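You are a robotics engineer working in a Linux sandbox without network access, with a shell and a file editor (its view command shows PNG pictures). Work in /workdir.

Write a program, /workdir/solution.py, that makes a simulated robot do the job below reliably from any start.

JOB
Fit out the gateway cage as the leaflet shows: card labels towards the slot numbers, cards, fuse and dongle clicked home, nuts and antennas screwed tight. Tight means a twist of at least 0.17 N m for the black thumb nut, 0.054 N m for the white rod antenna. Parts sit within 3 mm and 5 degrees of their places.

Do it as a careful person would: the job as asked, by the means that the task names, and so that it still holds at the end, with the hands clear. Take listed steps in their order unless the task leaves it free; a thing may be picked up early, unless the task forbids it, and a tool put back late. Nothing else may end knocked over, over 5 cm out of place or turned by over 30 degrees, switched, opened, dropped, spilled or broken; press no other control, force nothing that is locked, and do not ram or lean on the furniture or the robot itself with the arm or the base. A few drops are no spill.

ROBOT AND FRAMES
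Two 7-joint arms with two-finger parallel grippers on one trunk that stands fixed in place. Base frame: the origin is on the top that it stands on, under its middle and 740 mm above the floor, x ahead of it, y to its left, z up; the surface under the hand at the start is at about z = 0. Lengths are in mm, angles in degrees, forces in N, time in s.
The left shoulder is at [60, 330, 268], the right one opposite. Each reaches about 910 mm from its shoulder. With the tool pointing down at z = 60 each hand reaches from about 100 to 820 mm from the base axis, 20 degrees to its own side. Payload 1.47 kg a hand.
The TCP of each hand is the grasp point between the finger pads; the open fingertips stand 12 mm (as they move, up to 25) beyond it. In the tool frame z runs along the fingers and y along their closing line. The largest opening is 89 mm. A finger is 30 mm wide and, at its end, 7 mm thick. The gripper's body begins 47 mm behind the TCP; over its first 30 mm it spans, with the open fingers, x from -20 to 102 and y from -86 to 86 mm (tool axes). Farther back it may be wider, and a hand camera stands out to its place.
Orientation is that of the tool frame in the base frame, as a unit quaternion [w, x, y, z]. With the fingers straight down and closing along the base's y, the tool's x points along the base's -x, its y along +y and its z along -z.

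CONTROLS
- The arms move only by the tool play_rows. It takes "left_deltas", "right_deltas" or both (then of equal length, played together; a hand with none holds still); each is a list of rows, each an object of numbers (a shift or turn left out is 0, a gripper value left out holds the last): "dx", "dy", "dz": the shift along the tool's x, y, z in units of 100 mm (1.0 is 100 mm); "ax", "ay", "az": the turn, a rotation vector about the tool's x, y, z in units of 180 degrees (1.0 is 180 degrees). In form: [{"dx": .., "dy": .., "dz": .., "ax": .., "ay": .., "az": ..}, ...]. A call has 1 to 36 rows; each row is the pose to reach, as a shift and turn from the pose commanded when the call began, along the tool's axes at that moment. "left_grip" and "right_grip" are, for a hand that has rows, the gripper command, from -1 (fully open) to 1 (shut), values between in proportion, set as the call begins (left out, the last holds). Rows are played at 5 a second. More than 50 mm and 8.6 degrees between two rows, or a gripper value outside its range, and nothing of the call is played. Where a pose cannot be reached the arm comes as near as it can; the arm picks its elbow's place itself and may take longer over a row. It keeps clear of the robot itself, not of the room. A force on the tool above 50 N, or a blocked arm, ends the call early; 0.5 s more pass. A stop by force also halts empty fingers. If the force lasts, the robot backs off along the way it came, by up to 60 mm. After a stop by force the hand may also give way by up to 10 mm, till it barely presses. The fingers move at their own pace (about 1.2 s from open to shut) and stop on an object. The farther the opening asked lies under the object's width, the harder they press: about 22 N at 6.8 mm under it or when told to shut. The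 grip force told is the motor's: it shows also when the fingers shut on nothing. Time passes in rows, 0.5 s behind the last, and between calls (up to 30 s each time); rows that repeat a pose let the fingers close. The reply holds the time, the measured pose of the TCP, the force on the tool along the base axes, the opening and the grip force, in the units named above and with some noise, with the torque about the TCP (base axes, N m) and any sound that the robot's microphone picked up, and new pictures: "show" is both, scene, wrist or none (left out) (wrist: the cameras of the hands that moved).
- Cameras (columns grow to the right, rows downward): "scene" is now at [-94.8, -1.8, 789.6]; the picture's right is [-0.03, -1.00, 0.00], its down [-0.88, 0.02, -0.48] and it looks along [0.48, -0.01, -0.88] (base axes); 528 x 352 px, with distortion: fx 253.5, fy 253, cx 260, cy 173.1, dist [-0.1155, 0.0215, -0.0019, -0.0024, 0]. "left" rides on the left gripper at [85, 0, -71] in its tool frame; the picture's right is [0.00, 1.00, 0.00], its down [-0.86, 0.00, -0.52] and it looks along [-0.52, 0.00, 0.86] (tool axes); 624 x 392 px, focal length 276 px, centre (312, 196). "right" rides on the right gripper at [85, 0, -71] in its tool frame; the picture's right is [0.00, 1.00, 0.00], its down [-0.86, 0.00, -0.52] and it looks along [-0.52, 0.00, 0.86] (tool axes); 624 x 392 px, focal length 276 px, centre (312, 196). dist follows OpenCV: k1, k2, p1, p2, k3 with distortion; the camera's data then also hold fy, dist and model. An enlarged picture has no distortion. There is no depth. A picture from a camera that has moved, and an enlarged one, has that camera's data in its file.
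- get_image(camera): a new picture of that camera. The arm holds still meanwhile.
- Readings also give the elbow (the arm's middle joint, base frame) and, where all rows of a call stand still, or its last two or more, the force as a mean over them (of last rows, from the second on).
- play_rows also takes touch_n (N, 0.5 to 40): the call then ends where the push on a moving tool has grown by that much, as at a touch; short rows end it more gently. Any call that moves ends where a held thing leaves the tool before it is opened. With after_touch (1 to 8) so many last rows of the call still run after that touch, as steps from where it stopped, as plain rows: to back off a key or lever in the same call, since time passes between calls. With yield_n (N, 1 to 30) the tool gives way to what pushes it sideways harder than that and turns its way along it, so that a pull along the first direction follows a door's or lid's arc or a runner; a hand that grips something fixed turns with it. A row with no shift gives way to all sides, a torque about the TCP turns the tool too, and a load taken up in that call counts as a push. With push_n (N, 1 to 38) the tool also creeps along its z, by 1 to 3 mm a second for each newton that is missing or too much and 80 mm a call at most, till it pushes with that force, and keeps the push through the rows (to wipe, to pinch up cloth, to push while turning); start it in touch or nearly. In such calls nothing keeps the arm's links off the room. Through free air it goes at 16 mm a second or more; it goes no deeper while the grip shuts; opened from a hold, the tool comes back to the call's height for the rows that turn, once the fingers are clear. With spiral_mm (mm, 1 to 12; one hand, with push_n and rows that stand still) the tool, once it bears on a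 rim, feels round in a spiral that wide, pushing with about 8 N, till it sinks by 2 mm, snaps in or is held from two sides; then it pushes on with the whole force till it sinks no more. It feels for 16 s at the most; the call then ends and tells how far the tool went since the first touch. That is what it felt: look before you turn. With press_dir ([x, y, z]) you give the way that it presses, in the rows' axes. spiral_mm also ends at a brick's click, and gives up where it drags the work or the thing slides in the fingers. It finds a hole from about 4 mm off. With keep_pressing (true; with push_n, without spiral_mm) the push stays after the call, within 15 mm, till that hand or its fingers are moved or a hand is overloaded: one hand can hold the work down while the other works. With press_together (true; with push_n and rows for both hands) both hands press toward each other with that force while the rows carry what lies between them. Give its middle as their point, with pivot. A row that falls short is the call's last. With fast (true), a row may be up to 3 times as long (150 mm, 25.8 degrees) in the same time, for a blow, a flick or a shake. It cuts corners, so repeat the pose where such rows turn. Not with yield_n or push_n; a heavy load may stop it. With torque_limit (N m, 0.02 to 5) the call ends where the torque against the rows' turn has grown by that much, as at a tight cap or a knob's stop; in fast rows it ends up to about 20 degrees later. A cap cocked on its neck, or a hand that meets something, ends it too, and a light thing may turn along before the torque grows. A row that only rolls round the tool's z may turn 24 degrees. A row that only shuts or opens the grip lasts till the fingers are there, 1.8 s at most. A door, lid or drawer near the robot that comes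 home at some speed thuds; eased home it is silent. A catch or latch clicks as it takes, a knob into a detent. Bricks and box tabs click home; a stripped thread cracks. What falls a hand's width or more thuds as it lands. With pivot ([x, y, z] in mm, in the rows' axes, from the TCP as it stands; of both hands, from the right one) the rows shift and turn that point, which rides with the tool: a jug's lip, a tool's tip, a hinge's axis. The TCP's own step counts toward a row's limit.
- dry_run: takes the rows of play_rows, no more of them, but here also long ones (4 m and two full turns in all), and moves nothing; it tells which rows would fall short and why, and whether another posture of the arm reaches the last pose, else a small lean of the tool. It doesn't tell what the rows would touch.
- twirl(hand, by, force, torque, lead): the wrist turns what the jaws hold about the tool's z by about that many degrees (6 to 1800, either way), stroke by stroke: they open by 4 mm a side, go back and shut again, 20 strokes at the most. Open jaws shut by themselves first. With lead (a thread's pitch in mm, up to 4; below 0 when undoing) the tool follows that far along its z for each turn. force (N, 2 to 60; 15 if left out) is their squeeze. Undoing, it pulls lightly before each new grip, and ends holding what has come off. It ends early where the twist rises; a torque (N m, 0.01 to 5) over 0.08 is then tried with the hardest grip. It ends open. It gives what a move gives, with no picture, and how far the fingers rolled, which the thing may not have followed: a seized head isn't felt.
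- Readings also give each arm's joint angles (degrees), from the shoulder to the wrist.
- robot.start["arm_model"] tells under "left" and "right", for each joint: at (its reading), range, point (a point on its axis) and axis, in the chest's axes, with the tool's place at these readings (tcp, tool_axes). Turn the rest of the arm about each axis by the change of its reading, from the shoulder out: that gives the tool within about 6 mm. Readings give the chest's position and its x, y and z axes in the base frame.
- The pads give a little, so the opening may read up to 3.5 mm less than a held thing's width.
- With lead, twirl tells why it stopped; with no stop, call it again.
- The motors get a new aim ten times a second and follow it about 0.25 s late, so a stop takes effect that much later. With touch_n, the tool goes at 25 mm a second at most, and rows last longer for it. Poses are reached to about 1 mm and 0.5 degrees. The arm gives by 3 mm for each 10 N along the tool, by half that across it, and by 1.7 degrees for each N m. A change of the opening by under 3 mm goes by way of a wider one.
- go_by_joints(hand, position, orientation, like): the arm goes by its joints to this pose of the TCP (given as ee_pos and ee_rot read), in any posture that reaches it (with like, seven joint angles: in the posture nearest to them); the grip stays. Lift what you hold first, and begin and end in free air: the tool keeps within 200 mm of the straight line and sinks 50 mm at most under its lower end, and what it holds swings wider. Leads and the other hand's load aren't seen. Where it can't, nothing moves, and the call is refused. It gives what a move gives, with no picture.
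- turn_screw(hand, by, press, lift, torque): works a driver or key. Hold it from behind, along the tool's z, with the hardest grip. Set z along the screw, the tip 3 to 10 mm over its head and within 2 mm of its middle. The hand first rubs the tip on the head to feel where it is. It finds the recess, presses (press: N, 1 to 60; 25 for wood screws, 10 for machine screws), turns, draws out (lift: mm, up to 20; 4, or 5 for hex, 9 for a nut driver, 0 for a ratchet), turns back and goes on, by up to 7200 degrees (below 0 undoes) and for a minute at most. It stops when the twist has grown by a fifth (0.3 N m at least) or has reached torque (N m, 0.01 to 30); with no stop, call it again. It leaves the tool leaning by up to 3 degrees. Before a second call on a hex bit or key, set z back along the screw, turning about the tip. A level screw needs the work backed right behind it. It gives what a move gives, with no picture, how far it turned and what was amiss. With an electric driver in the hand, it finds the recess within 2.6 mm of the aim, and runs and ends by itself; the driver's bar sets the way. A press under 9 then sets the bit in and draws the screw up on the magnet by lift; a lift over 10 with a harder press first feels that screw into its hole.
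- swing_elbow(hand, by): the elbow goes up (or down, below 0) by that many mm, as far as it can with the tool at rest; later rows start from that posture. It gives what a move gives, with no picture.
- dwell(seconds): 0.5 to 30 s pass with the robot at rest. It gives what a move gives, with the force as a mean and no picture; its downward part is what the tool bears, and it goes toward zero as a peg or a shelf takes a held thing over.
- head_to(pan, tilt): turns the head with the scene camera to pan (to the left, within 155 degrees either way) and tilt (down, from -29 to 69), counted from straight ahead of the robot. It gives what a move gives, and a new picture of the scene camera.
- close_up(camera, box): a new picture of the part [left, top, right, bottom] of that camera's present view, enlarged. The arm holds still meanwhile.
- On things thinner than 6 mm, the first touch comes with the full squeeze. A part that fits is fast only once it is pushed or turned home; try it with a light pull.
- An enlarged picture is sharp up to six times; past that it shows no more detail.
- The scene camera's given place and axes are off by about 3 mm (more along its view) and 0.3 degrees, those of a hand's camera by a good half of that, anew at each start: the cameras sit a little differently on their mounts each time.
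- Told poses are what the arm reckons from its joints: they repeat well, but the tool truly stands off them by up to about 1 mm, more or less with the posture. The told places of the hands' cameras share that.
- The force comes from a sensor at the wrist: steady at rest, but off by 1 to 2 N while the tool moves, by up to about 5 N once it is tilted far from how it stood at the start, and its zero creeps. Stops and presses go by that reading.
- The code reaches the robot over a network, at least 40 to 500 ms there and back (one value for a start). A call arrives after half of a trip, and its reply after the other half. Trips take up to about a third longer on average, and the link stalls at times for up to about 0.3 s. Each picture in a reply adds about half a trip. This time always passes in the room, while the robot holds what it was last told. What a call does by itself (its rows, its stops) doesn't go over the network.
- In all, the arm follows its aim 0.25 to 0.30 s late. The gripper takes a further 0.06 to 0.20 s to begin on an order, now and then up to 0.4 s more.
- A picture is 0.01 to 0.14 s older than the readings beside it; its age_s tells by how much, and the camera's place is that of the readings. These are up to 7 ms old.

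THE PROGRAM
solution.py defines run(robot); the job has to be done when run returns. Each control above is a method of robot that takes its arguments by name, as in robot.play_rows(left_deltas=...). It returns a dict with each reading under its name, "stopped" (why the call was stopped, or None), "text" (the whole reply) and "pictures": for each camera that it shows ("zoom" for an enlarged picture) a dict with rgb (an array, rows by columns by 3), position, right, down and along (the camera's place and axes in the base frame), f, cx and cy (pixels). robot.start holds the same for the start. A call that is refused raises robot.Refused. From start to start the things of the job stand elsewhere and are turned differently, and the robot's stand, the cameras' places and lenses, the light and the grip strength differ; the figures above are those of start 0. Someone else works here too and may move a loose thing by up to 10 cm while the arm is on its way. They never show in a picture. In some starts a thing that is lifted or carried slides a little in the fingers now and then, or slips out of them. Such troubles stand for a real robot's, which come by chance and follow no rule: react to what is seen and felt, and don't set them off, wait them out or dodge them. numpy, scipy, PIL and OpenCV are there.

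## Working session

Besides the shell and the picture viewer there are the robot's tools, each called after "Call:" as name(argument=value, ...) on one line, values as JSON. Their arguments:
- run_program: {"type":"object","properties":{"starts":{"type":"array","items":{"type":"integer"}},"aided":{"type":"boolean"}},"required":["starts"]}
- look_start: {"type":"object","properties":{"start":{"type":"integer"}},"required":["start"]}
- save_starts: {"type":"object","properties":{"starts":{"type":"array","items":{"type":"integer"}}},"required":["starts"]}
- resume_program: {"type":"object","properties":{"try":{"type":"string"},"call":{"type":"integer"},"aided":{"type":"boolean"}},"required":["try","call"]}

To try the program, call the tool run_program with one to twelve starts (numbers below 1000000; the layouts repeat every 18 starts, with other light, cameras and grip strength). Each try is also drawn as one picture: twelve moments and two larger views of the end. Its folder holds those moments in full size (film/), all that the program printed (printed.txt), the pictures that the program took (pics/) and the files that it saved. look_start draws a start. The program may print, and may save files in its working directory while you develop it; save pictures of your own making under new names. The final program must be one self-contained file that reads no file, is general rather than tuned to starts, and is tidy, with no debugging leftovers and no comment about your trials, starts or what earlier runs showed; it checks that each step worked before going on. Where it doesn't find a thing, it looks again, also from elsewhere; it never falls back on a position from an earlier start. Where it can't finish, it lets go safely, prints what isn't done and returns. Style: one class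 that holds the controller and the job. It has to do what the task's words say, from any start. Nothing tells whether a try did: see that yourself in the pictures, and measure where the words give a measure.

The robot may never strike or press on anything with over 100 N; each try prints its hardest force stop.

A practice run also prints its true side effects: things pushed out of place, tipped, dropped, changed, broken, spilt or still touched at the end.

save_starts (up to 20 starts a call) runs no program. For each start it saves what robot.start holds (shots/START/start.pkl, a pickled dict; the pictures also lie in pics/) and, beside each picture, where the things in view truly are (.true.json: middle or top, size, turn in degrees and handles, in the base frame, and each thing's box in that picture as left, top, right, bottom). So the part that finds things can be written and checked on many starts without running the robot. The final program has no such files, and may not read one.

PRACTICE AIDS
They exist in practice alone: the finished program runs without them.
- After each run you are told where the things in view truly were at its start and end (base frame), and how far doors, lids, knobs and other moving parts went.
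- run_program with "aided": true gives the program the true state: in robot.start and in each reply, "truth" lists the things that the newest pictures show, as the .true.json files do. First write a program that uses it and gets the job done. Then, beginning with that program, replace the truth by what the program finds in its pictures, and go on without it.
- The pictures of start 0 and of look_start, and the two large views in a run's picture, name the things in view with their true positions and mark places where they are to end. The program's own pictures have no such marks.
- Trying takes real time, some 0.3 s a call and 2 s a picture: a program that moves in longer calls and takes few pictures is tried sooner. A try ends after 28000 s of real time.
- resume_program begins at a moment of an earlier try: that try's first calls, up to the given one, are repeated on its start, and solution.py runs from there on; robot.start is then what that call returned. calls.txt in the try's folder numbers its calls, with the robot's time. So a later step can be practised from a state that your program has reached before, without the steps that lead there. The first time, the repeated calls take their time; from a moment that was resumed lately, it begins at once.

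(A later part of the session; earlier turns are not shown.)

Call:
run_program(starts=[0,1,2,3,5,6,7,8,9], aided=true)

```text
start 0: the program ran to its end; ended at 762 s after 440 calls; force stops 0; side effects: cc radio is still touched; picture: runs/020_start0/film.png
truly, at the start (base frame, mm): gateway cage middle [336.0, -60.0, 51.0], turned -90.0 degrees; white dust filter middle [408.0, -421.0, 48.0], turned -90.0 degrees; fan cassette middle [397.0, -336.0, 48.0], turned -36.0 degrees; lock bar middle [264.0, 224.0, 16.0], turned -90.0 degrees; red supply card middle [408.0, 185.0, 48.0], turned -90.0 degrees; green input card middle [206.0, -186.0, 12.0], turned 167.0 degrees; yellow radio card middle [489.0, 351.0, 49.0], turned 133.0 degrees; black logic card middle [429.0, -201.0, 38.0], turned -89.0 degrees; green input card middle [359.0, 130.0, 48.0], turned -73.0 degrees; blue network card middle [485.0, 60.0, 12.0], turned -25.0 degrees; orange radio card middle [408.0, 224.0, 48.0], turned -90.0 degrees; black thumb nut middle [189.0, -48.0, 9.0], turned -115.0 degrees; black thumb nut middle [163.0, 206.0, 9.0], turned 164.0 degrees; brown fuse carrier middle [486.0, -75.0, 17.0], turned -39.0 degrees; purple licence dongle middle [286.0, -370.0, 26.0], turned -90.0 degrees; white rod antenna middle [286.0, -265.0, 36.0], turned -90.0 degrees
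truly, at the end (base frame, mm): gateway cage middle [336.0, -60.0, 51.0], turned -90.0 degrees; white dust filter middle [336.0, 37.0, 54.0], turned 90.0 degrees; fan cassette middle [336.0, 17.0, 54.0], turned 90.0 degrees; lock bar middle [264.0, 224.0, 16.0], turned -90.0 degrees; red supply card middle [336.0, -9.0, 54.0], turned -90.0 degrees; green input card middle [336.0, -33.0, 54.0], turned -90.0 degrees; yellow radio card middle [488.0, 351.0, 49.0], turned 133.0 degrees; black logic card middle [336.0, -81.0, 54.0], turned -90.0 degrees; green input card middle [359.0, 130.0, 48.0], turned -72.0 degrees; blue network card middle [485.0, 60.0, 12.0], turned -25.0 degrees; orange radio card middle [408.0, 226.0, 48.0], turned -90.0 degrees; black thumb nut middle [189.0, -48.0, 9.0], turned -115.0 degrees; black thumb nut middle [163.0, 206.0, 9.0], turned 164.0 degrees; purple licence dongle middle [286.0, -370.0, 26.0], turned -90.0 degrees; white rod antenna middle [286.0, -265.0, 36.0], turned -90.0 degrees; white rod antenna middle [286.0, -315.0, 36.0], turned -90.0 degrees
  ~~~~~~~~^^^^^^^^^^^^^^^^^^^^^^^^^^^^
    step = key[k].step
           ^^^^^^^^^^^
AttributeError: 'int' object has no attribute 'step'

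start 1: the program ran to its end; ended at 1772 s after 1019 calls; force stops 0; side effects: none; picture: runs/020_start1/film.png
truly, at the start (base frame, mm): gateway cage middle [336.0, -160.0, 51.0], turned -90.0 degrees; white dust filter middle [408.0, -521.0, 48.0], turned -90.0 degrees; fan cassette middle [491.0, -219.0, 44.0], turned -32.0 degrees; lock bar middle [264.0, 125.0, 16.0], turned -90.0 degrees; red supply card middle [458.0, -47.0, 12.0], turned -130.0 degrees; green input card middle [202.0, -285.0, 8.0], turned -81.0 degrees; yellow radio card middle [414.0, 311.0, 10.0], turned 92.0 degrees; black logic card middle [233.0, -561.0, 15.0], turned -81.0 degrees; green input card middle [109.0, 124.0, 8.0], turned -25.0 degrees; blue network card middle [408.0, 45.0, 48.0], turned -90.0 degrees; orange radio card middle [408.0, 125.0, 48.0], turned -90.0 degrees; black thumb nut middle [231.0, -38.0, 9.0], turned 138.0 degrees; black thumb nut middle [180.0, -31.0, 9.0], turned -22.0 degrees; brown fuse carrier middle [359.0, -300.0, 7.0], turned 178.0 degrees; purple licence dongle middle [286.0, -470.0, 26.0], turned -90.0 degrees; white rod antenna middle [286.0, -365.0, 36.0], turned -90.0 degrees
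truly, at the end (base frame, mm): gateway cage middle [336.0, -160.0, 51.0], turned -90.0 degrees; white dust filter middle [335.0, -63.0, 54.0], turned 90.0 degrees; fan cassette middle [335.0, -83.0, 54.0], turned -90.0 degrees; lock bar middle [289.0, -159.0, 85.0], turned -90.0 degrees; red supply card middle [336.0, -109.0, 54.0], turned -90.0 degrees; green input card middle [336.0, -133.0, 54.0], turned -90.0 degrees; yellow radio card middle [336.0, -156.0, 54.0], turned -90.0 degrees; black logic card middle [336.0, -181.0, 54.0], turned -90.0 degrees; green input card middle [336.0, -205.0, 54.0], turned -90.0 degrees; blue network card middle [336.0, -229.0, 54.0], turned -90.0 degrees; orange radio card middle [336.0, -253.0, 54.0], turned -90.0 degrees; black thumb nut middle [289.0, -274.0, 98.0], turned 79.0 degrees; black thumb nut middle [289.0, -45.0, 98.0], turned -60.0 degrees; brown fuse carrier middle [359.0, -300.0, 7.0], turned 178.0 degrees; purple licence dongle middle [286.0, -470.0, 26.0], turned -90.0 degrees; white rod antenna middle [286.0, -365.0, 36.0], turned -90.0 degrees
not done: fuse, dongle, antenna of slot 3, antenna of slot 7

start 2: the program ran to its end; ended at 2649 s after 1220 calls; force stops 0; side effects: none; picture: runs/020_start2/film.png
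truly, at the start (base frame, mm): gateway cage middle [272.0, -163.0, 51.0], turned 93.0 degrees; white dust filter middle [408.0, -521.0, 48.0], turned -90.0 degrees; fan cassette middle [268.0, -608.0, 44.0], turned 87.0 degrees; lock bar middle [264.0, 125.0, 16.0], turned -90.0 degrees; red supply card middle [132.0, 61.0, 8.0], turned 53.0 degrees; green input card middle [190.0, -483.0, 9.0], turned -167.0 degrees; yellow radio card middle [644.0, 118.0, 8.0], turned -21.0 degrees; black logic card middle [436.0, -269.0, 8.0], turned -104.0 degrees; green input card middle [408.0, 165.0, 48.0], turned -90.0 degrees; blue network card middle [408.0, 45.0, 48.0], turned -90.0 degrees; orange radio card middle [470.0, -109.0, 8.0], turned 116.0 degrees; black thumb nut middle [373.0, -144.0, 9.0], turned -67.0 degrees; black thumb nut middle [489.0, 301.0, 9.0], turned 146.0 degrees; brown fuse carrier middle [385.0, -332.0, 21.0], turned 89.0 degrees; purple licence dongle middle [286.0, -470.0, 26.0], turned -90.0 degrees; white rod antenna middle [286.0, -365.0, 36.0], turned -90.0 degrees
truly, at the end (base frame, mm): gateway cage middle [272.0, -163.0, 51.0], turned 93.0 degrees; white dust filter middle [278.0, -260.0, 54.0], turned 93.0 degrees; fan cassette middle [277.0, -240.0, 54.0], turned -87.0 degrees; lock bar middle [319.0, -160.0, 85.0], turned -87.0 degrees; red supply card middle [275.0, -214.0, 54.0], turned 93.0 degrees; green input card middle [270.0, -118.0, 54.0], turned 93.0 degrees; yellow radio card middle [272.0, -166.0, 54.0], turned 93.0 degrees; black logic card middle [271.0, -142.0, 54.0], turned 93.0 degrees; green input card middle [274.0, -190.0, 54.0], turned 93.0 degrees; blue network card middle [268.0, -94.0, 54.0], turned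 93.0 degrees; orange radio card middle [267.0, -70.0, 54.0], turned 93.0 degrees; black thumb nut middle [326.0, -274.0, 98.0], turned -79.0 degrees; black thumb nut middle [312.0, -46.0, 98.0], turned 86.0 degrees; brown fuse carrier middle [235.0, -216.0, 98.0], turned 62.0 degrees; purple licence dongle middle [231.0, -144.0, 102.0], turned -87.0 degrees; white rod antenna middle [233.0, -168.0, 116.0], turned 16.0 degrees
the cage is fitted out

start 3: the program ran to its end; ended at 2167 s after 1023 calls; force stops 0; side effects: none; picture: runs/020_start3/film.png
truly, at the start (base frame, mm): gateway cage middle [303.0, -186.0, 51.0], turned -97.0 degrees; white dust filter middle [408.0, -521.0, 48.0], turned -90.0 degrees; fan cassette middle [408.0, -465.0, 48.0], turned -90.0 degrees; lock bar middle [264.0, 125.0, 16.0], turned -90.0 degrees; red supply card middle [474.0, -92.0, 14.0], turned -145.0 degrees; green input card middle [408.0, -365.0, 48.0], turned -90.0 degrees; yellow radio card middle [174.0, 171.0, 8.0], turned -179.0 degrees; black logic card middle [357.0, -582.0, 12.0], turned -95.0 degrees; green input card middle [534.0, 213.0, 8.0], turned -172.0 degrees; blue network card middle [411.0, 30.0, 48.0], turned 88.0 degrees; orange radio card middle [408.0, 125.0, 48.0], turned -90.0 degrees; black thumb nut middle [314.0, 38.0, 13.0], turned 19.0 degrees; black thumb nut middle [313.0, 155.0, 13.0], turned -96.0 degrees; brown fuse carrier middle [333.0, -417.0, 21.0], turned 2.0 degrees; purple licence dongle middle [286.0, -470.0, 26.0], turned -90.0 degrees; white rod antenna middle [286.0, -365.0, 36.0], turned -90.0 degrees
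truly, at the end (base frame, mm): gateway cage middle [302.0, -185.0, 51.0], turned -97.0 degrees; white dust filter middle [315.0, -89.0, 54.0], turned 83.0 degrees; fan cassette middle [312.0, -109.0, 54.0], turned -97.0 degrees; lock bar middle [256.0, -180.0, 85.0], turned -97.0 degrees; red supply card middle [309.0, -135.0, 54.0], turned -97.0 degrees; green input card middle [306.0, -159.0, 54.0], turned -97.0 degrees; yellow radio card middle [303.0, -182.0, 54.0], turned -97.0 degrees; black logic card middle [300.0, -206.0, 54.0], turned -97.0 degrees; green input card middle [297.0, -230.0, 54.0], turned -97.0 degrees; blue network card middle [294.0, -254.0, 54.0], turned -97.0 degrees; orange radio card middle [291.0, -278.0, 54.0], turned -97.0 degrees; black thumb nut middle [241.0, -293.0, 98.0], turned -165.0 degrees; black thumb nut middle [270.0, -66.0, 98.0], turned -145.0 degrees; brown fuse carrier middle [349.0, -140.0, 97.0], turned 4.0 degrees; purple licence dongle middle [339.0, -211.0, 103.0], turned -97.0 degrees; white rod antenna middle [342.0, -187.0, 116.0], turned -69.0 degrees
the cage is fitted out

start 5: the program ran to its end; ended at 1432 s after 1013 calls; force stops 0; side effects: none; picture: runs/020_start5/film.png
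truly, at the start (base frame, mm): gateway cage middle [324.0, -143.0, 51.0], turned -87.0 degrees; white dust filter middle [417.0, -502.0, 48.0], turned -85.0 degrees; fan cassette middle [331.0, -407.0, 48.0], turned -170.0 degrees; lock bar middle [264.0, 125.0, 16.0], turned -90.0 degrees; red supply card middle [408.0, 85.0, 48.0], turned -90.0 degrees; green input card middle [270.0, -614.0, 12.0], turned 90.0 degrees; yellow radio card middle [117.0, 66.0, 21.0], turned -134.0 degrees; black logic card middle [219.0, -348.0, 12.0], turned -176.0 degrees; green input card middle [154.0, 137.0, 8.0], turned 23.0 degrees; blue network card middle [476.0, -126.0, 8.0], turned -177.0 degrees; orange radio card middle [408.0, 125.0, 48.0], turned -90.0 degrees; black thumb nut middle [315.0, 41.0, 13.0], turned 41.0 degrees; black thumb nut middle [422.0, 187.0, 13.0], turned -117.0 degrees; brown fuse carrier middle [403.0, -573.0, 17.0], turned -47.0 degrees; purple licence dongle middle [291.0, -461.0, 26.0], turned -85.0 degrees; white rod antenna middle [282.0, -356.0, 36.0], turned -85.0 degrees
truly, at the end (base frame, mm): gateway cage middle [324.0, -143.0, 51.0], turned -87.0 degrees; white dust filter middle [319.0, -46.0, 54.0], turned 93.0 degrees; fan cassette middle [320.0, -66.0, 54.0], turned 93.0 degrees; lock bar middle [264.0, 125.0, 16.0], turned -90.0 degrees; red supply card middle [321.0, -92.0, 54.0], turned -87.0 degrees; green input card middle [327.0, -188.0, 54.0], turned -87.0 degrees; yellow radio card middle [324.0, -140.0, 54.0], turned -87.0 degrees; black logic card middle [325.0, -164.0, 54.0], turned -87.0 degrees; green input card middle [322.0, -116.0, 54.0], turned -87.0 degrees; blue network card middle [328.0, -212.0,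 54.0], turned -87.0 degrees; orange radio card middle [329.0, -236.0, 54.0], turned -87.0 degrees; black thumb nut middle [315.0, 41.0, 13.0], turned 41.0 degrees; black thumb nut middle [422.0, 187.0, 13.0], turned -117.0 degrees; brown fuse carrier middle [403.0, -573.0, 17.0], turned -47.0 degrees; purple licence dongle middle [291.0, -461.0, 26.0], turned -85.0 degrees; white rod antenna middle [282.0, -356.0, 36.0], turned -85.0 degrees
not done: lock bar, nut 1, nut 2, fuse, dongle, antenna of s

start 6: the program ran to its end; ended at 2162 s after 1083 calls; force stops 0; side effects: none; picture: runs/020_start6/film.png
truly, at the start (base frame, mm): gateway cage middle [286.0, -210.0, 51.0], turned -90.0 degrees; white dust filter middle [358.0, -571.0, 48.0], turned -90.0 degrees; fan cassette middle [172.0, -295.0, 44.0], turned -172.0 degrees; lock bar middle [214.0, 75.0, 16.0], turned -90.0 degrees; red supply card middle [434.0, -96.0, 11.0], turned -50.0 degrees; green input card middle [358.0, -415.0, 48.0], turned -90.0 degrees; yellow radio card middle [358.0, 155.0, 48.0], turned -90.0 degrees; green input card middle [138.0, 94.0, 9.0], turned 167.0 degrees; blue network card middle [358.0, -5.0, 48.0], turned -90.0 degrees; orange radio card middle [153.0, -119.0, 8.0], turned 178.0 degrees; black thumb nut middle [350.0, 223.0, 9.0], turned -180.0 degrees; black thumb nut middle [453.0, 8.0, 9.0], turned -27.0 degrees; brown fuse carrier middle [480.0, -623.0, 17.0], turned -30.0 degrees; purple licence dongle middle [236.0, -520.0, 26.0], turned -90.0 degrees; white rod antenna middle [236.0, -415.0, 36.0], turned -90.0 degrees; white rod antenna middle [236.0, -465.0, 36.0], turned -90.0 degrees
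truly, at the end (base frame, mm): gateway cage middle [286.0, -210.0, 51.0], turned -90.0 degrees; white dust filter middle [286.0, -113.0, 54.0], turned 90.0 degrees; fan cassette middle [287.0, -133.0, 54.0], turned 90.0 degrees; lock bar middle [239.0, -210.0, 85.0], turned -90.0 degrees; red supply card middle [286.0, -159.0, 54.0], turned -90.0 degrees; green input card middle [286.0, -183.0, 54.0], turned -90.0 degrees; yellow radio card middle [286.0, -207.0, 54.0], turned -90.0 degrees; black logic card middle [286.0, -231.0, 54.0], turned -90.0 degrees; green input card middle [286.0, -255.0, 54.0], turned -90.0 degrees; blue network card middle [286.0, -279.0, 54.0], turned -90.0 degrees; orange radio card middle [286.0, -303.0, 54.0], turned -90.0 degrees; black thumb nut middle [239.0, -324.0, 98.0], turned 55.0 degrees; black thumb nut middle [239.0, -95.0, 98.0], turned -70.0 degrees; brown fuse carrier middle [326.0, -159.0, 97.0], turned -25.0 degrees; purple licence dongle middle [326.0, -231.0, 102.0], turned -90.0 degrees; white rod antenna middle [326.0, -303.0, 116.0], turned -180.0 degrees
the cage is fitted out

start 7: the program ran to its end; ended at 1311 s after 752 calls; force stops 0; side effects: none; picture: runs/020_start7/film.png
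truly, at the start (base frame, mm): gateway cage middle [336.0, 40.0, 51.0], turned -90.0 degrees; white dust filter middle [408.0, -321.0, 48.0], turned -90.0 degrees; fan cassette middle [469.0, -44.0, 44.0], turned -125.0 degrees; lock bar middle [264.0, 325.0, 16.0], turned -90.0 degrees; red supply card middle [208.0, 280.0, 16.0], turned 156.0 degrees; green input card middle [467.0, 112.0, 8.0], turned 48.0 degrees; yellow radio card middle [365.0, 467.0, 12.0], turned 93.0 degrees; black logic card middle [571.0, -277.0, 8.0], turned -155.0 degrees; green input card middle [202.0, 140.0, 8.0], turned -16.0 degrees; blue network card middle [408.0, 245.0, 48.0], turned -90.0 degrees; orange radio card middle [408.0, 325.0, 48.0], turned -90.0 degrees; black thumb nut middle [587.0, 287.0, 9.0], turned 124.0 degrees; black thumb nut middle [214.0, 45.0, 9.0], turned 101.0 degrees; purple licence dongle middle [286.0, -270.0, 26.0], turned -90.0 degrees; white rod antenna middle [286.0, -165.0, 36.0], turned -90.0 degrees; white rod antenna middle [286.0, -215.0, 36.0], turned -90.0 degrees
truly, at the end (base frame, mm): gateway cage middle [336.0, 40.0, 51.0], turned -90.0 degrees; white dust filter middle [336.0, 137.0, 54.0], turned -90.0 degrees; fan cassette middle [336.0, 117.0, 54.0], turned -90.0 degrees; lock bar middle [264.0, 325.0, 16.0], turned -90.0 degrees; red supply card middle [336.0, 91.0, 54.0], turned -90.0 degrees; green input card middle [336.0, 67.0, 54.0], turned -90.0 degrees; yellow radio card middle [336.0, 43.0, 54.0], turned -90.0 degrees; black logic card middle [336.0, 19.0, 55.0], turned -90.0 degrees; green input card middle [336.0, -5.0, 54.0], turned -90.0 degrees; blue network card middle [336.0, -29.0, 54.0], turned -90.0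 degrees; orange radio card middle [336.0, -53.0, 54.0], turned -90.0 degrees; black thumb nut middle [587.0, 287.0, 9.0], turned 124.0 degrees; black thumb nut middle [214.0, 45.0, 9.0], turned 101.0 degrees; brown fuse carrier middle [190.0, -393.0, 17.0], turned 65.0 degrees; purple licence dongle middle [286.0, -270.0, 26.0], turned -90.0 degrees; white rod antenna middle [286.0, -165.0, 36.0], turned -90.0 degrees
not done: lock bar, nut 1, nut 2, fuse, dongle, antenna of s

start 8: the program ran to its end; ended at 1165 s after 710 calls; force stops 0; side effects: none; picture: runs/020_start8/film.png
truly, at the start (base frame, mm): gateway cage middle [319.0, -71.0, 51.0], turned 79.0 degrees; white dust filter middle [416.0, -416.0, 48.0], turned -90.0 degrees; fan cassette middle [416.0, -360.0, 48.0], turned -90.0 degrees; lock bar middle [264.0, 225.0, 16.0], turned -90.0 degrees; red supply card middle [408.0, 185.0, 48.0], turned -90.0 degrees; green input card middle [290.0, -297.0, 19.0], turned 2.0 degrees; yellow radio card middle [327.0, 159.0, 42.0], turned 176.0 degrees; black logic card middle [263.0, -504.0, 15.0], turned -90.0 degrees; green input card middle [593.0, 217.0, 8.0], turned 5.0 degrees; blue network card middle [408.0, 145.0, 48.0], turned -90.0 degrees; orange radio card middle [408.0, 225.0, 48.0], turned -90.0 degrees; black thumb nut middle [158.0, 195.0, 9.0], turned 145.0 degrees; black thumb nut middle [440.0, 79.0, 9.0], turned 145.0 degrees; brown fuse carrier middle [513.0, -428.0, 7.0], turned 92.0 degrees; purple licence dongle middle [294.0, -364.0, 26.0], turned -90.0 degrees; white rod antenna middle [329.0, -257.0, 10.0], turned -88.0 degrees
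truly, at the end (base frame, mm): gateway cage middle [319.0, -71.0, 51.0], turned 79.0 degrees; white dust filter middle [301.0, -166.0, 54.0], turned 79.0 degrees; fan cassette middle [304.0, -147.0, 54.0], turned 79.0 degrees; lock bar middle [264.0, 225.0, 16.0], turned -90.0 degrees; red supply card middle [310.0, -121.0, 54.0], turned 79.0 degrees; green input card middle [328.0, -27.0, 54.0], turned 79.0 degrees; yellow radio card middle [319.0, -74.0, 54.0], turned 79.0 degrees; black logic card middle [323.0, -50.0, 54.0], turned 79.0 degrees; green input card middle [314.0, -97.0, 54.0], turned 79.0 degrees; blue network card middle [333.0, -3.0, 54.0], turned 79.0 degrees; orange radio card middle [337.0, 20.0, 54.0], turned 79.0 degrees; black thumb nut middle [158.0, 195.0, 9.0], turned 145.0 degrees; black thumb nut middle [440.0, 79.0, 9.0], turned 145.0 degrees; brown fuse carrier middle [513.0, -428.0, 7.0], turned 92.0 degrees; purple licence dongle middle [294.0, -364.0, 26.0], turned -90.0 degrees; white rod antenna middle [329.0, -257.0, 10.0], turned -88.0 degrees
not done: lock bar, nut 1, nut 2, fuse, dongle, antenna of s

start 9: the program ran to its end; ended at 598 s after 370 calls; force stops 0; side effects: none; picture: runs/020_start9/film.png
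truly, at the start (base frame, mm): gateway cage middle [336.0, -160.0, 51.0], turned -90.0 degrees; white dust filter middle [408.0, -521.0, 48.0], turned -90.0 degrees; fan cassette middle [149.0, -439.0, 44.0], turned -22.0 degrees; lock bar middle [264.0, 125.0, 16.0], turned -90.0 degrees; red supply card middle [408.0, 84.0, 48.0], turned -91.0 degrees; green input card middle [453.0, -161.0, 8.0], turned 177.0 degrees; yellow radio card middle [492.0, 252.0, 49.0], turned -47.0 degrees; black logic card middle [217.0, -114.0, 8.0], turned -16.0 degrees; green input card middle [409.0, 164.0, 48.0], turned -91.0 degrees; blue network card middle [246.0, 35.0, 20.0], turned 180.0 degrees; orange radio card middle [626.0, 118.0, 8.0], turned -1.0 degrees; black thumb nut middle [316.0, 50.0, 13.0], turned 20.0 degrees; black thumb nut middle [160.0, 25.0, 9.0], turned 77.0 degrees; brown fuse carrier middle [419.0, -301.0, 17.0], turned 107.0 degrees; purple licence dongle middle [286.0, -470.0, 26.0], turned -90.0 degrees; white rod antenna middle [286.0, -365.0, 36.0], turned -90.0 degrees
truly, at the end (base frame, mm): gateway cage middle [336.0, -160.0, 51.0], turned -90.0 degrees; white dust filter middle [336.0, -63.0, 54.0], turned 90.0 degrees; fan cassette middle [336.0, -83.0, 54.0], turned 90.0 degrees; lock bar middle [264.0, 125.0, 16.0], turned -90.0 degrees; red supply card middle [336.0, -109.0, 54.0], turned -90.0 degrees; green input card middle [453.0, -161.0, 8.0], turned 177.0 degrees; yellow radio card middle [492.0, 252.0, 49.0], turned -47.0 degrees; black logic card middle [43.0, -108.0, 8.0], turned -29.0 degrees; green input card middle [336.0, -133.0, 54.0], turned -90.0 degrees; blue network card middle [246.0, 35.0, 20.0], turned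 180.0 degrees; black thumb nut middle [316.0, 50.0, 13.0], turned 20.0 degrees; black thumb nut middle [160.0, 25.0, 9.0], turned 77.0 degrees; brown fuse carrier middle [419.0, -301.0, 17.0], turned 107.0 degrees; purple licence dongle middle [286.0, -470.0, 26.0], turned -90.0 degrees; white rod antenna middle [286.0, -365.0, 36.0], turned -90.0 degrees; white rod antenna middle [286.0, -415.0, 36.0], turned -90.0 degrees
^^^^^^
  File "solution.py", line 1891, in check_hold
    s.event('H', held.thing, [held.view], prior=s.tool(hand) @ m, pose=s.tool(hand) @ held.mount, tool=s.tool(hand), width=held.width)
                              ^^^^^^^^^
AttributeError: 'types.SimpleNamespace' object has no attribute 'view'
```

```bash
cd /workdir && ls && ls src dev runs | head -150 && wc -l src/*
```

```text
data
dev
lg.sh
mk.py
mk2.py
mont.py
pics
res.sh
runs
shots
solution.py
src
start0
t1.py
v
dev:
base.py
carve.py
carve2.py
debug.py
e1.py
e2.py
ed.py
kin.py
lib0.py
lib1.py
mkdata.py
mkgt.py
mock.py
mock2.py
pv.py
st.py
t10.py
t11.py
t12.py
t13.py
t14.py
t2.py
t3.py
t4.py
t5.py
t6.py
t7.py
t8.py
t9.py
vu.py
why.py
x1.py
x2.py
x3.py

runs:
002_start1
003_start0
004_start0
005_start0
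006_start0
007_start14
008_start0
009_start0
009_start6
010_start1
010_start2
010_start3
010_start4
010_start5
010_start7
010_start8
010_start9
011_start10
011_start11
011_start12
011_start13
011_start14
011_start15
011_start16
011_start17
012_start0
012_start3
013_start3
014_start3
015_start0
016_start0
017_start0
018_start0
018_start3
018_start4
019_start4
020_start0
020_start1
020_start2
020_start3
020_start5
020_start6
020_start7
020_start8
020_start9

src:
00_head.py
05_shapes.py
06_things.py
07_views.py
08_search.py
09_grasps.py
10_class.py
20_motion.py
30_looking.py
40_handling.py
50_fitting.py
   185 src/00_head.py
    91 src/05_shapes.py
    61 src/06_things.py
   216 src/07_views.py
   208 src/08_search.py
   112 src/09_grasps.py
    46 src/10_class.py
   251 src/20_motion.py
   190 src/30_looking.py
   273 src/40_handling.py
   199 src/50_fitting.py
  1832 total
```

```bash
cd /workdir && cat src/00_head.py src/05_shapes.py src/06_things.py
```

```text
"""Fits out the gateway cage: fan, filter, seven cards, lock bar, nuts, fuse, dongle, antennas.

Every thing has a model of boxes and cylinders. The models are fitted to the edges in the hand
cameras' pictures, and the same models keep hands and arms clear of the room and of each other.
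Poses are 4 x 4 matrices in the base frame (mm); angles are in degrees.
"""
import functools
import itertools
from types import SimpleNamespace as Record

import cv2
import numpy as np
from scipy.sparse.csgraph import dijkstra
from scipy.spatial import cKDTree
from scipy.spatial.transform import Rotation

X, Y, Z = 0, 1, 2
HANDS = ("left", "right")
OTHER = {"left": "right", "right": "left"}


# ---------------------------------------------------------------- geometry

def shift(x=0.0, y=0.0, z=0.0):
    x, y, z = np.broadcast_arrays(x, y, z)
    pose = np.tile(np.eye(4), x.shape + (1, 1))
    pose[..., :3, 3] = np.stack([x, y, z], -1)
    return pose


def turn(axis, degrees):
    angle = np.radians(degrees)
    i, j = (axis + 1) % 3, (axis + 2) % 3
    pose = np.tile(np.eye(4), np.shape(angle) + (1, 1))
    pose[..., i, i] = pose[..., j, j] = np.cos(angle)
    pose[..., j, i] = np.sin(angle)
    pose[..., i, j] = -np.sin(angle)
    return pose


def twist(step):
    """The pose of a shift and a rotation vector (radians)."""
    step = np.asarray(step, float)
    pose = shift(*np.moveaxis(step[..., :3], -1, 0))
    pose[..., :3, :3] = Rotation.from_rotvec(step[..., 3:]).as_matrix()
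    return pose


def untwist(pose):
    return np.concatenate([pose[..., :3, 3], Rotation.from_matrix(pose[..., :3, :3]).as_rotvec()], -1)


def inv(pose):
    return np.linalg.inv(pose)


def norm(vectors):
    return np.linalg.norm(vectors, axis=-1)


def unit(vectors):
    return vectors / np.maximum(norm(vectors), 1e-9)[..., None]


def dot(a, b):
    return np.einsum("...i,...i->...", a, b)


def rotated(pose, vectors):
    return vectors @ np.swapaxes(pose[..., :3, :3], -1, -2)


def placed(pose, points):
    return rotated(pose, points) + pose[..., None, :3, 3]


def apart(a, b):
    """Distance and angle between two poses."""
    step = untwist(inv(a) @ b)
    return norm(step[..., :3]), np.degrees(norm(step[..., 3:]))


def boxes(*spans):
    """Boxes from (x0, x1, y0, y1, z0, z1); each is 3 x 5: three axes, centre, half size."""
    spans = np.array(spans, float).reshape(-1, 3, 2)
    out = np.zeros((len(spans), 3, 5))
    out[..., :3] = np.eye(3)
    out[..., 3] = spans.mean(-1)
    out[..., 4] = abs(spans[..., 1] - spans[..., 0]) / 2
    return out


def moved(pose, solid):
    out = pose[..., None, :3, :3] @ solid
    out[..., 3] += pose[..., None, :3, 3]
    out[..., 4] = solid[..., 4]
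    return out


def joined(solids):
    return np.concatenate(list(solids) or [boxes()], -3)


def gap(many, fixed, reach=30.0):
    """Clearance, capped at reach, between each set of boxes in many and the fixed boxes."""
    fixed = np.broadcast_to(fixed, (len(many),) + fixed.shape[-3:])
    wide_a, wide_b = (dot(abs(s[..., :3]), s[..., None, :, 4]) for s in (many, fixed))
    near = True
    for axis in (X, Y, Z):
        offset = abs(many[:, :, None, axis, 3] - fixed[:, None, :, axis, 3])
        near = near & (offset < wide_a[:, :, None, axis] + wide_b[:, None, :, axis] + reach)
    which, i, j = np.nonzero(near)
    a, b = many[which, i], fixed[which, j]
    relative = np.swapaxes(a[..., :3], 1, 2) @ np.concatenate([b[..., :3], b[..., 3:4] - a[..., 3:4]], -1)
    r, t, half_a, half_b = relative[..., :3], relative[..., 3], a[..., 4], b[..., 4]
    size, nxt, prv = abs(r), [1, 2, 0], [2, 0, 1]
    faces_a = abs(t) - half_a - dot(size, half_b[:, None])
    faces_b = abs((t[:, None] @ r)[:, 0]) - half_b - (half_a[:, None] @ size)[:, 0]
    edges = (abs(t[:, prv, None] * r[:, nxt] - t[:, nxt, None] * r[:, prv])
             - half_a[:, nxt, None] * size[:, prv] - half_a[:, prv, None] * size[:, nxt]
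             - half_b[:, None, nxt] * size[..., prv] - half_b[:, None, prv] * size[..., nxt])
    edges = np.where(size < 0.999, edges / np.sqrt(np.maximum(1 - r * r, 1e-6)), -np.inf)
    out = np.full(len(many), float(reach))
    np.minimum.at(out, which, np.concatenate([faces_a, faces_b, edges.reshape(-1, 9)], 1).max(1))
    return out


def hidden(eye, points, solid):
    """Whether a box lies between the eye and each of the points."""
    if not len(solid):
        return np.zeros(points.shape[:-1], bool)
    axes = np.swapaxes(solid[..., :3], 1, 2)
    start = dot(axes, (eye - solid[..., 3])[:, None]).T.astype(np.float32)
    half = solid[..., 4].T.astype(np.float32)
    rays = (points - eye).astype(np.float32)
    enter, leave = 0.0, 1.0
    for axis in (X, Y, Z):
        pace = 1 / (rays @ axes[:, axis].T.astype(np.float32) + np.float32(1e-12))
        middle, spread = -start[axis] * pace, half[axis] * abs(pace)
        enter, leave = np.maximum(enter, middle - spread), np.minimum(leave, middle + spread)
    return (enter < leave).any(-1)


# ---------------------------------------------------------------- the robot's own shape

JOINT_AXES = (Z, Y, Z, Y, Z, Y, Z)
JOINT_OFFSETS = np.array([[0, 0, 0], [0, 0, 0], [0, 0, 293], [52.5, 0, 0],
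                          [-77.5, 0, 342.5], [0, 0, 0], [-76, 0, 97]])
FLANGE_TO_TCP = shift(z=149.8) @ turn(Z, 180)
RIGHT_LINKS = (boxes((-50, 50, -52, 118, -60, 50)),
               boxes((-48, 48, -46, 118, 0, 155), (-48, 48, -46, 46, 155, 225)),
               boxes((-48, 100, -48, 70, -75, 48)),
               boxes((-100, 45, -102, 48, -45, 60), (-120, -20, -102, 48, 60, 155), (-122, -33, -45, 45, 155, 230)),
               boxes((-42, 42, -86, 46, -120, 42)),
               boxes((-116, 40, -45, 55, -45, 45), (-116, -36, -40, 40, 45, 97)))
LINKS = {"right": RIGHT_LINKS,
         "left": [moved(shift(y=-2 * link[:, Y, 3]), link[:, None])[:, 0] for link in RIGHT_LINKS]}
COLUMN = boxes((-50, 50, -50, 50, -268, -60), (-62, 62, -62, 62, -268, -255), (-125, -50, -35, 35, -268, -200))
MAST = boxes((-130, 30, -40, 40, 0, 900), (-52, 52, -52, 52, 0, 90), (-40, 72, -36, 36, 90, 200))
PARKED = {"left": np.array([8.0, -32, 0, 72, 0, 115, 0]), "right": np.array([-25.0, -32, 0, 72, 0, 115, 0])}
HAND_CAMERA = shift(85, 0, -71) @ turn(Y, -31.15) @ turn(Z, 90)
WIDE_OPEN, EMPTY = 89.0, 0.8
CLUTTER = boxes((-100, 900, -1200, 1200, 0, 105))
CRUISE = 125.0


def fingertip(opening):
    """How far the fingertips stand beyond the TCP; the fingers swing on 55 mm links."""
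    return np.sqrt(55.0 ** 2 - (opening / 2 - 9) ** 2) - 30.5


def finger_boxes(opening):
    y, tip = opening / 2, fingertip(opening)
    one = boxes((-15.5, 15.5, y, y + 7, tip - 42, tip), (-9, 9, y + 7, y + 14, tip - 42, tip - 9),
                (-16, 16, y + 2, y + 20, tip - 66, tip - 39), (-10, 10, y + 18, y + 34, -80, tip - 45),
                (-10, 10, y + 30, min(53 + 0.43 * opening, 87), -80, tip - 52 - 0.1 * opening))
    return joined([one, moved(turn(Z, 180), one)])


def hand_boxes(opening):
    return joined([finger_boxes(opening),
                   boxes((-27, 27, -53, 53, -80, -47), (-38, 38, -52, 52, -150, -80),
                         (-62, -35, -22, 22, -122, -79), (70, 112, -15, 15, -101, -63),
                         (35, 90, -8, 8, -130, -85))])


# ---------------------------------------------------------------- models of the things

# Ranges of hue, saturation and brightness.
PALETTE = {"red": (-14, 13, 0.33, 1, 25, 300), "orange": (15, 34, 0.4, 1, 45, 300), "brown": (14, 34, 0.22, 1, 30, 215),
           "yellow": (39, 62, 0.45, 1, 50, 300), "gold": (35, 72, 0.27, 1, 50, 300),
           "olive": (28, 64, 0.11, 0.75, 20, 185), "green": (100, 158, 0.18, 1, 15, 300),
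           "blue": (205.5, 228, 0.38, 1, 30, 300), "purple": (248, 290, 0.22, 1, 25, 300),
           "black": (-30, 330, 0, 1, 0, 55), "white": (-30, 330, 0, 0.14, 168, 400),
           "metal": (-30, 330, 0, 0.14, 145, 400), "grey": (-30, 330, 0, 0.14, 40, 175)}
COLOURS = list(PALETTE)
BLACK, WHITE, METAL, GREY = (COLOURS.index(name) for name in ("black", "white", "metal", "grey"))
IN_A_ROD = ((0.7, 0.7, 1), (0.93, 0.36, 1), (0.36, 0.93, 1))


def block(colour, x, y, z, rounded=0.0, solid=True):
    """A box; a single number stands for a span as far to both sides."""
    spans = np.array([(-s, s) if np.isscalar(s) else sorted(s) for s in (x, y, z)], float)
    return Record(colour=colour, spans=spans, rounded=rounded, solid=solid, rod=False)


def rod(colour, radius, z, x=0.0, y=0.0, solid=True):
    """A cylinder along z."""
    spans = np.array([(x - radius, x + radius), (y - radius, y + radius), z], float)
    return Record(colour=colour, spans=spans, rounded=0.0, solid=solid, rod=True)


def spread(half, step):
    count = int(2 * half / step + 0.41)
    return half * (2 * np.arange(count) + 1 - count) / max(count, 1)


def piece_edges(piece, step):
    """Points along a piece's edges: place, direction, both face normals, radius of rounding."""
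    centre, half, axes = piece.spans.mean(1), np.diff(piece.spans)[:, 0] / 2, np.eye(3)
    if piece.rod:
        for angle in spread(np.pi, min(step / round(half[X] + 0.21), 0.8)):
            radial = np.array([np.cos(angle), np.sin(angle), 0])
            for end in (axes[Z], -axes[Z])[:1 + (half[Z] > 1.2)]:
                yield centre + half[X] * radial + half[Z] * end, np.cross(end, radial), end, radial, 0.0
        for along, sign in itertools.product(spread(half[Z], step), (-1, 1)):
            yield centre + along * axes[Z], sign * axes[Z], np.zeros(3), np.zeros(3), half[X]
        return
    half = half - piece.rounded
    for k, first, second in itertools.product((X, Y, Z), (-1, 1), (-1, 1)):
        a, b = first * axes[(k + 1) % 3], second * axes[(k + 2) % 3]
        for along in spread(half[k], step):
            yield centre + (a + b) * half + along * axes[k], np.cross(a, b), a, b, piece.rounded


def piece_faces(piece, step):
    """Points on a piece's faces with their normals."""
    centre, half, axes = piece.spans.mean(1), np.diff(piece.spans)[:, 0] / 2, np.eye(3)
    for k, sign in itertools.product((X, Y, Z), (-1, 1)):
        i, j = (k + 1) % 3, (k + 2) % 3
        for a, b in itertools.product(*[spread(h, min(step, max(2 * h, 3))) for h in half[[i, j]]]):
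            point, normal = sign * half[k] * axes[k] + a * axes[i] + b * axes[j], sign * axes[k]
            if piece.rod and k != Z:
                normal = unit(point * [1, 1, 0])
                point = half[X] * normal + point * axes[Z]
            if not (piece.rod and k == Z and np.hypot(a, b) > 0.9 * half[X]):
                yield centre + point, normal


def model(step, *pieces):
    """Edge points, face points and boxes of a thing; pieces with no colour are only in the way."""
    seen = [piece for piece in pieces if piece.colour]
    edges = [(*edge, COLOURS.index(piece.colour)) for piece in seen for edge in piece_edges(piece, step)]
    faces = [(*face, COLOURS.index(piece.colour)) for piece in seen for face in piece_faces(piece, 2 * step)]
    bodies = [piece for piece in pieces if piece.solid]
    solid = boxes(*[piece.spans for piece in bodies])
    opaque = np.array([np.column_stack([box[:, :4], box[:, 4] * share - 0.3 - 0.35 * piece.rounded])
                       for box, piece in zip(solid, bodies)
                       for share in (IN_A_ROD[:1 + 2 * (box[X, 4] > 5)] if piece.rod else [1])])
    low, high = (solid[..., 3] - solid[..., 4]).min(0), (solid[..., 3] + solid[..., 4]).max(0)
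    return Record(edges=Record(**dict(zip(("point", "along", "face_a", "face_b", "radius", "colour"),
                                          map(np.array, zip(*edges))))),
                  faces=Record(**dict(zip(("point", "normal", "colour"), map(np.array, zip(*faces))))),
                  solid=solid, opaque=opaque, centre=(low + high) / 2, radius=norm(high - low) / 2)


def combined(shape, part, pose):
    """A model with another one fixed to it."""
    def merged(mine, theirs):
        return Record(**{key: np.concatenate([getattr(mine, key), values if values.ndim == 1 else
                                              placed(pose, values) if key == "point" else rotated(pose, values)])
                         for key, values in vars(theirs).items()})

    return Record(edges=merged(shape.edges, part.edges), faces=merged(shape.faces, part.faces),
                  solid=joined([shape.solid, moved(pose, part.solid)]),
                  opaque=joined([shape.opaque, moved(pose, part.opaque)]), centre=shape.centre, radius=shape.radius)


SLOTS = -51.0 + 24 * np.arange(7)
CAGE_TOP = 78.0
STUDS = ((-114.5, -47.0), (114.5, -47.0))
SOCKET_Y = 40.0
SIDES = (-1, 1)
GUIDES = [(-111.5, -104), (-64.2, -54.1), (96.1, 111.5)] + [(x + 3.1, x + 20.9) for x in SLOTS[:-1]]
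CAGE = model(4, *[block("metal", (s * 111.5, s * 118.3), 61.5, (2.9, CAGE_TOP)) for s in SIDES],
             *[block("metal", 111.5, (s * 50.6, s * 58.2), (2.9, CAGE_TOP)) for s in SIDES],
             *[rod("metal", 2.4, (CAGE_TOP, 101.6), *stud) for stud in STUDS],
             block("metal", 111.5, 61.1, (1.5, 2.9)), block("green", (-64.9, 106.9), 44.6, (9, 10.4)),
             *[block("red", span, (s * 46.3, s * 50.6), (77.9, CAGE_TOP), solid=False)
               for s in SIDES for span in GUIDES],
             *[block("white", (x + s * 1.55, x + s * 4.25), 38.8, (16.5, 16.6), solid=False)
               for s in SIDES for x in SLOTS])


def card(colour, board, *fittings):
    """A card; its origin is the middle of the underside of its plate, its label is towards -y."""
    return model(2, block(colour, 11.5, 55.9, (0, 2.4)), block(colour, 6.2, 15, (0, 20), rounded=2),
                 block(board, 0.8, 50, (-68.1, 0)), block("gold", (0.85, 0.9), 35.7, (-67.7, -62), solid=False),
                 *fittings)


AERIAL_SOCKET = (rod("gold", 4.8, (2.4, 5.5), y=SOCKET_Y), rod("gold", 2.8, (4, 10.8), y=SOCKET_Y),
                 rod("gold", 1.9, (11, 12.5), y=SOCKET_Y))
SHAPES = {
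    "cage": CAGE,
    "tray": model(6, *[block("grey", (s * 117.5, s * 120), 125, (0, 9)) for s in SIDES],
                  *[block("grey", 120, (s * 122.5, s * 125), (0, 9)) for s in SIDES],
                  block("grey", 117.5, 122.5, (0, 4)),
                  *[block("grey", 93.3, wall, (4, 34)) for wall in ((-2, 5.7), (98.7, 106.5))]),
    "fan": model(2, block("metal", 11.5, 56, (0, 2.4)), block("metal", 6.1, 15, (0, 19.8), rounded=2),
                 block("black", 10.6, 49.9, (-68, 0))),
    "filter": model(2, block("white", 4.6, 15, (-4, 20), rounded=1.5), block("white", 4.6, 50, (-68, -0.5))),
    "red card": card("red", "green", rod("black", 6.9, (2.4, 12.3), y=SOCKET_Y)),
    "green card": card("green", "green", *[rod("white", 1.65, (2.4, 3), x, y, solid=False)
                                           for x in (-4, 4) for y in (28, 36, 44)]),
    "yellow card": card("yellow", "olive", *AERIAL_SOCKET),
    "black card": card("black", "blue", block("white", 4.6, (SOCKET_Y - 8.3, SOCKET_Y + 8.3), (2.4, 11.5))),
    "blue card": card("blue", "blue", block("white", 8, (32, 46), (2.4, 3.4))),
    "orange card": card("orange", "olive", *AERIAL_SOCKET),
    "lock bar": model(2, block("metal", 121.7, 7.2, (0, 8.6)),
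                      *[rod("metal", 2.7, (8.5, 8.6), x, solid=False) for x, _ in STUDS]),
    "nut": model(1.5, rod("black", 11.85, (5, 18)), rod("black", 3.3, (17.9, 18), solid=False), rod("black", 7.3, (0, 5))),
    "fuse": model(1.5, rod("brown", 7, (11.1, 32.8)), rod("brown", 6, (33, 34)), rod("metal", 3, (0.4, 11))),
    "dongle": model(1.5, block("purple", 4.5, 9, (9.2, 44), rounded=1.5), block("metal", 2.3, 6, (0, 9.2))),
    "antenna": model(1.5, rod("white", 6.3, (10, 61.8)), rod("white", 5, (62, 64)), rod("gold", 6.3, (0.6, 10))),
}
LEAFLET = model(8, block("white", (0, 308), 210, (-3, 0)), block(None, (60, 308), 210, (-40, -3)))
LEAFLET_SLOPE = 54.0
ROUND = ("nut", "fuse", "antenna")
LEVEL = ("cage", "tray")
UNLATCHED = ("fan", "filter", "lock bar")
SMALL = ("dongle",) + ROUND
TIGHT = {"nut": 0.17, "antenna": 0.054}
PITCH = {"nut": 0.8, "antenna": 0.7}
# How high over its seat a part first meets it; cards, fan and filter have the depth of the cage.
ENTRY = {"lock bar": 21.2, "nut": 12.6, "fuse": 10.0, "dongle": 9.1, "antenna": 7.0}
CAGE_DEPTH = 68.1
```

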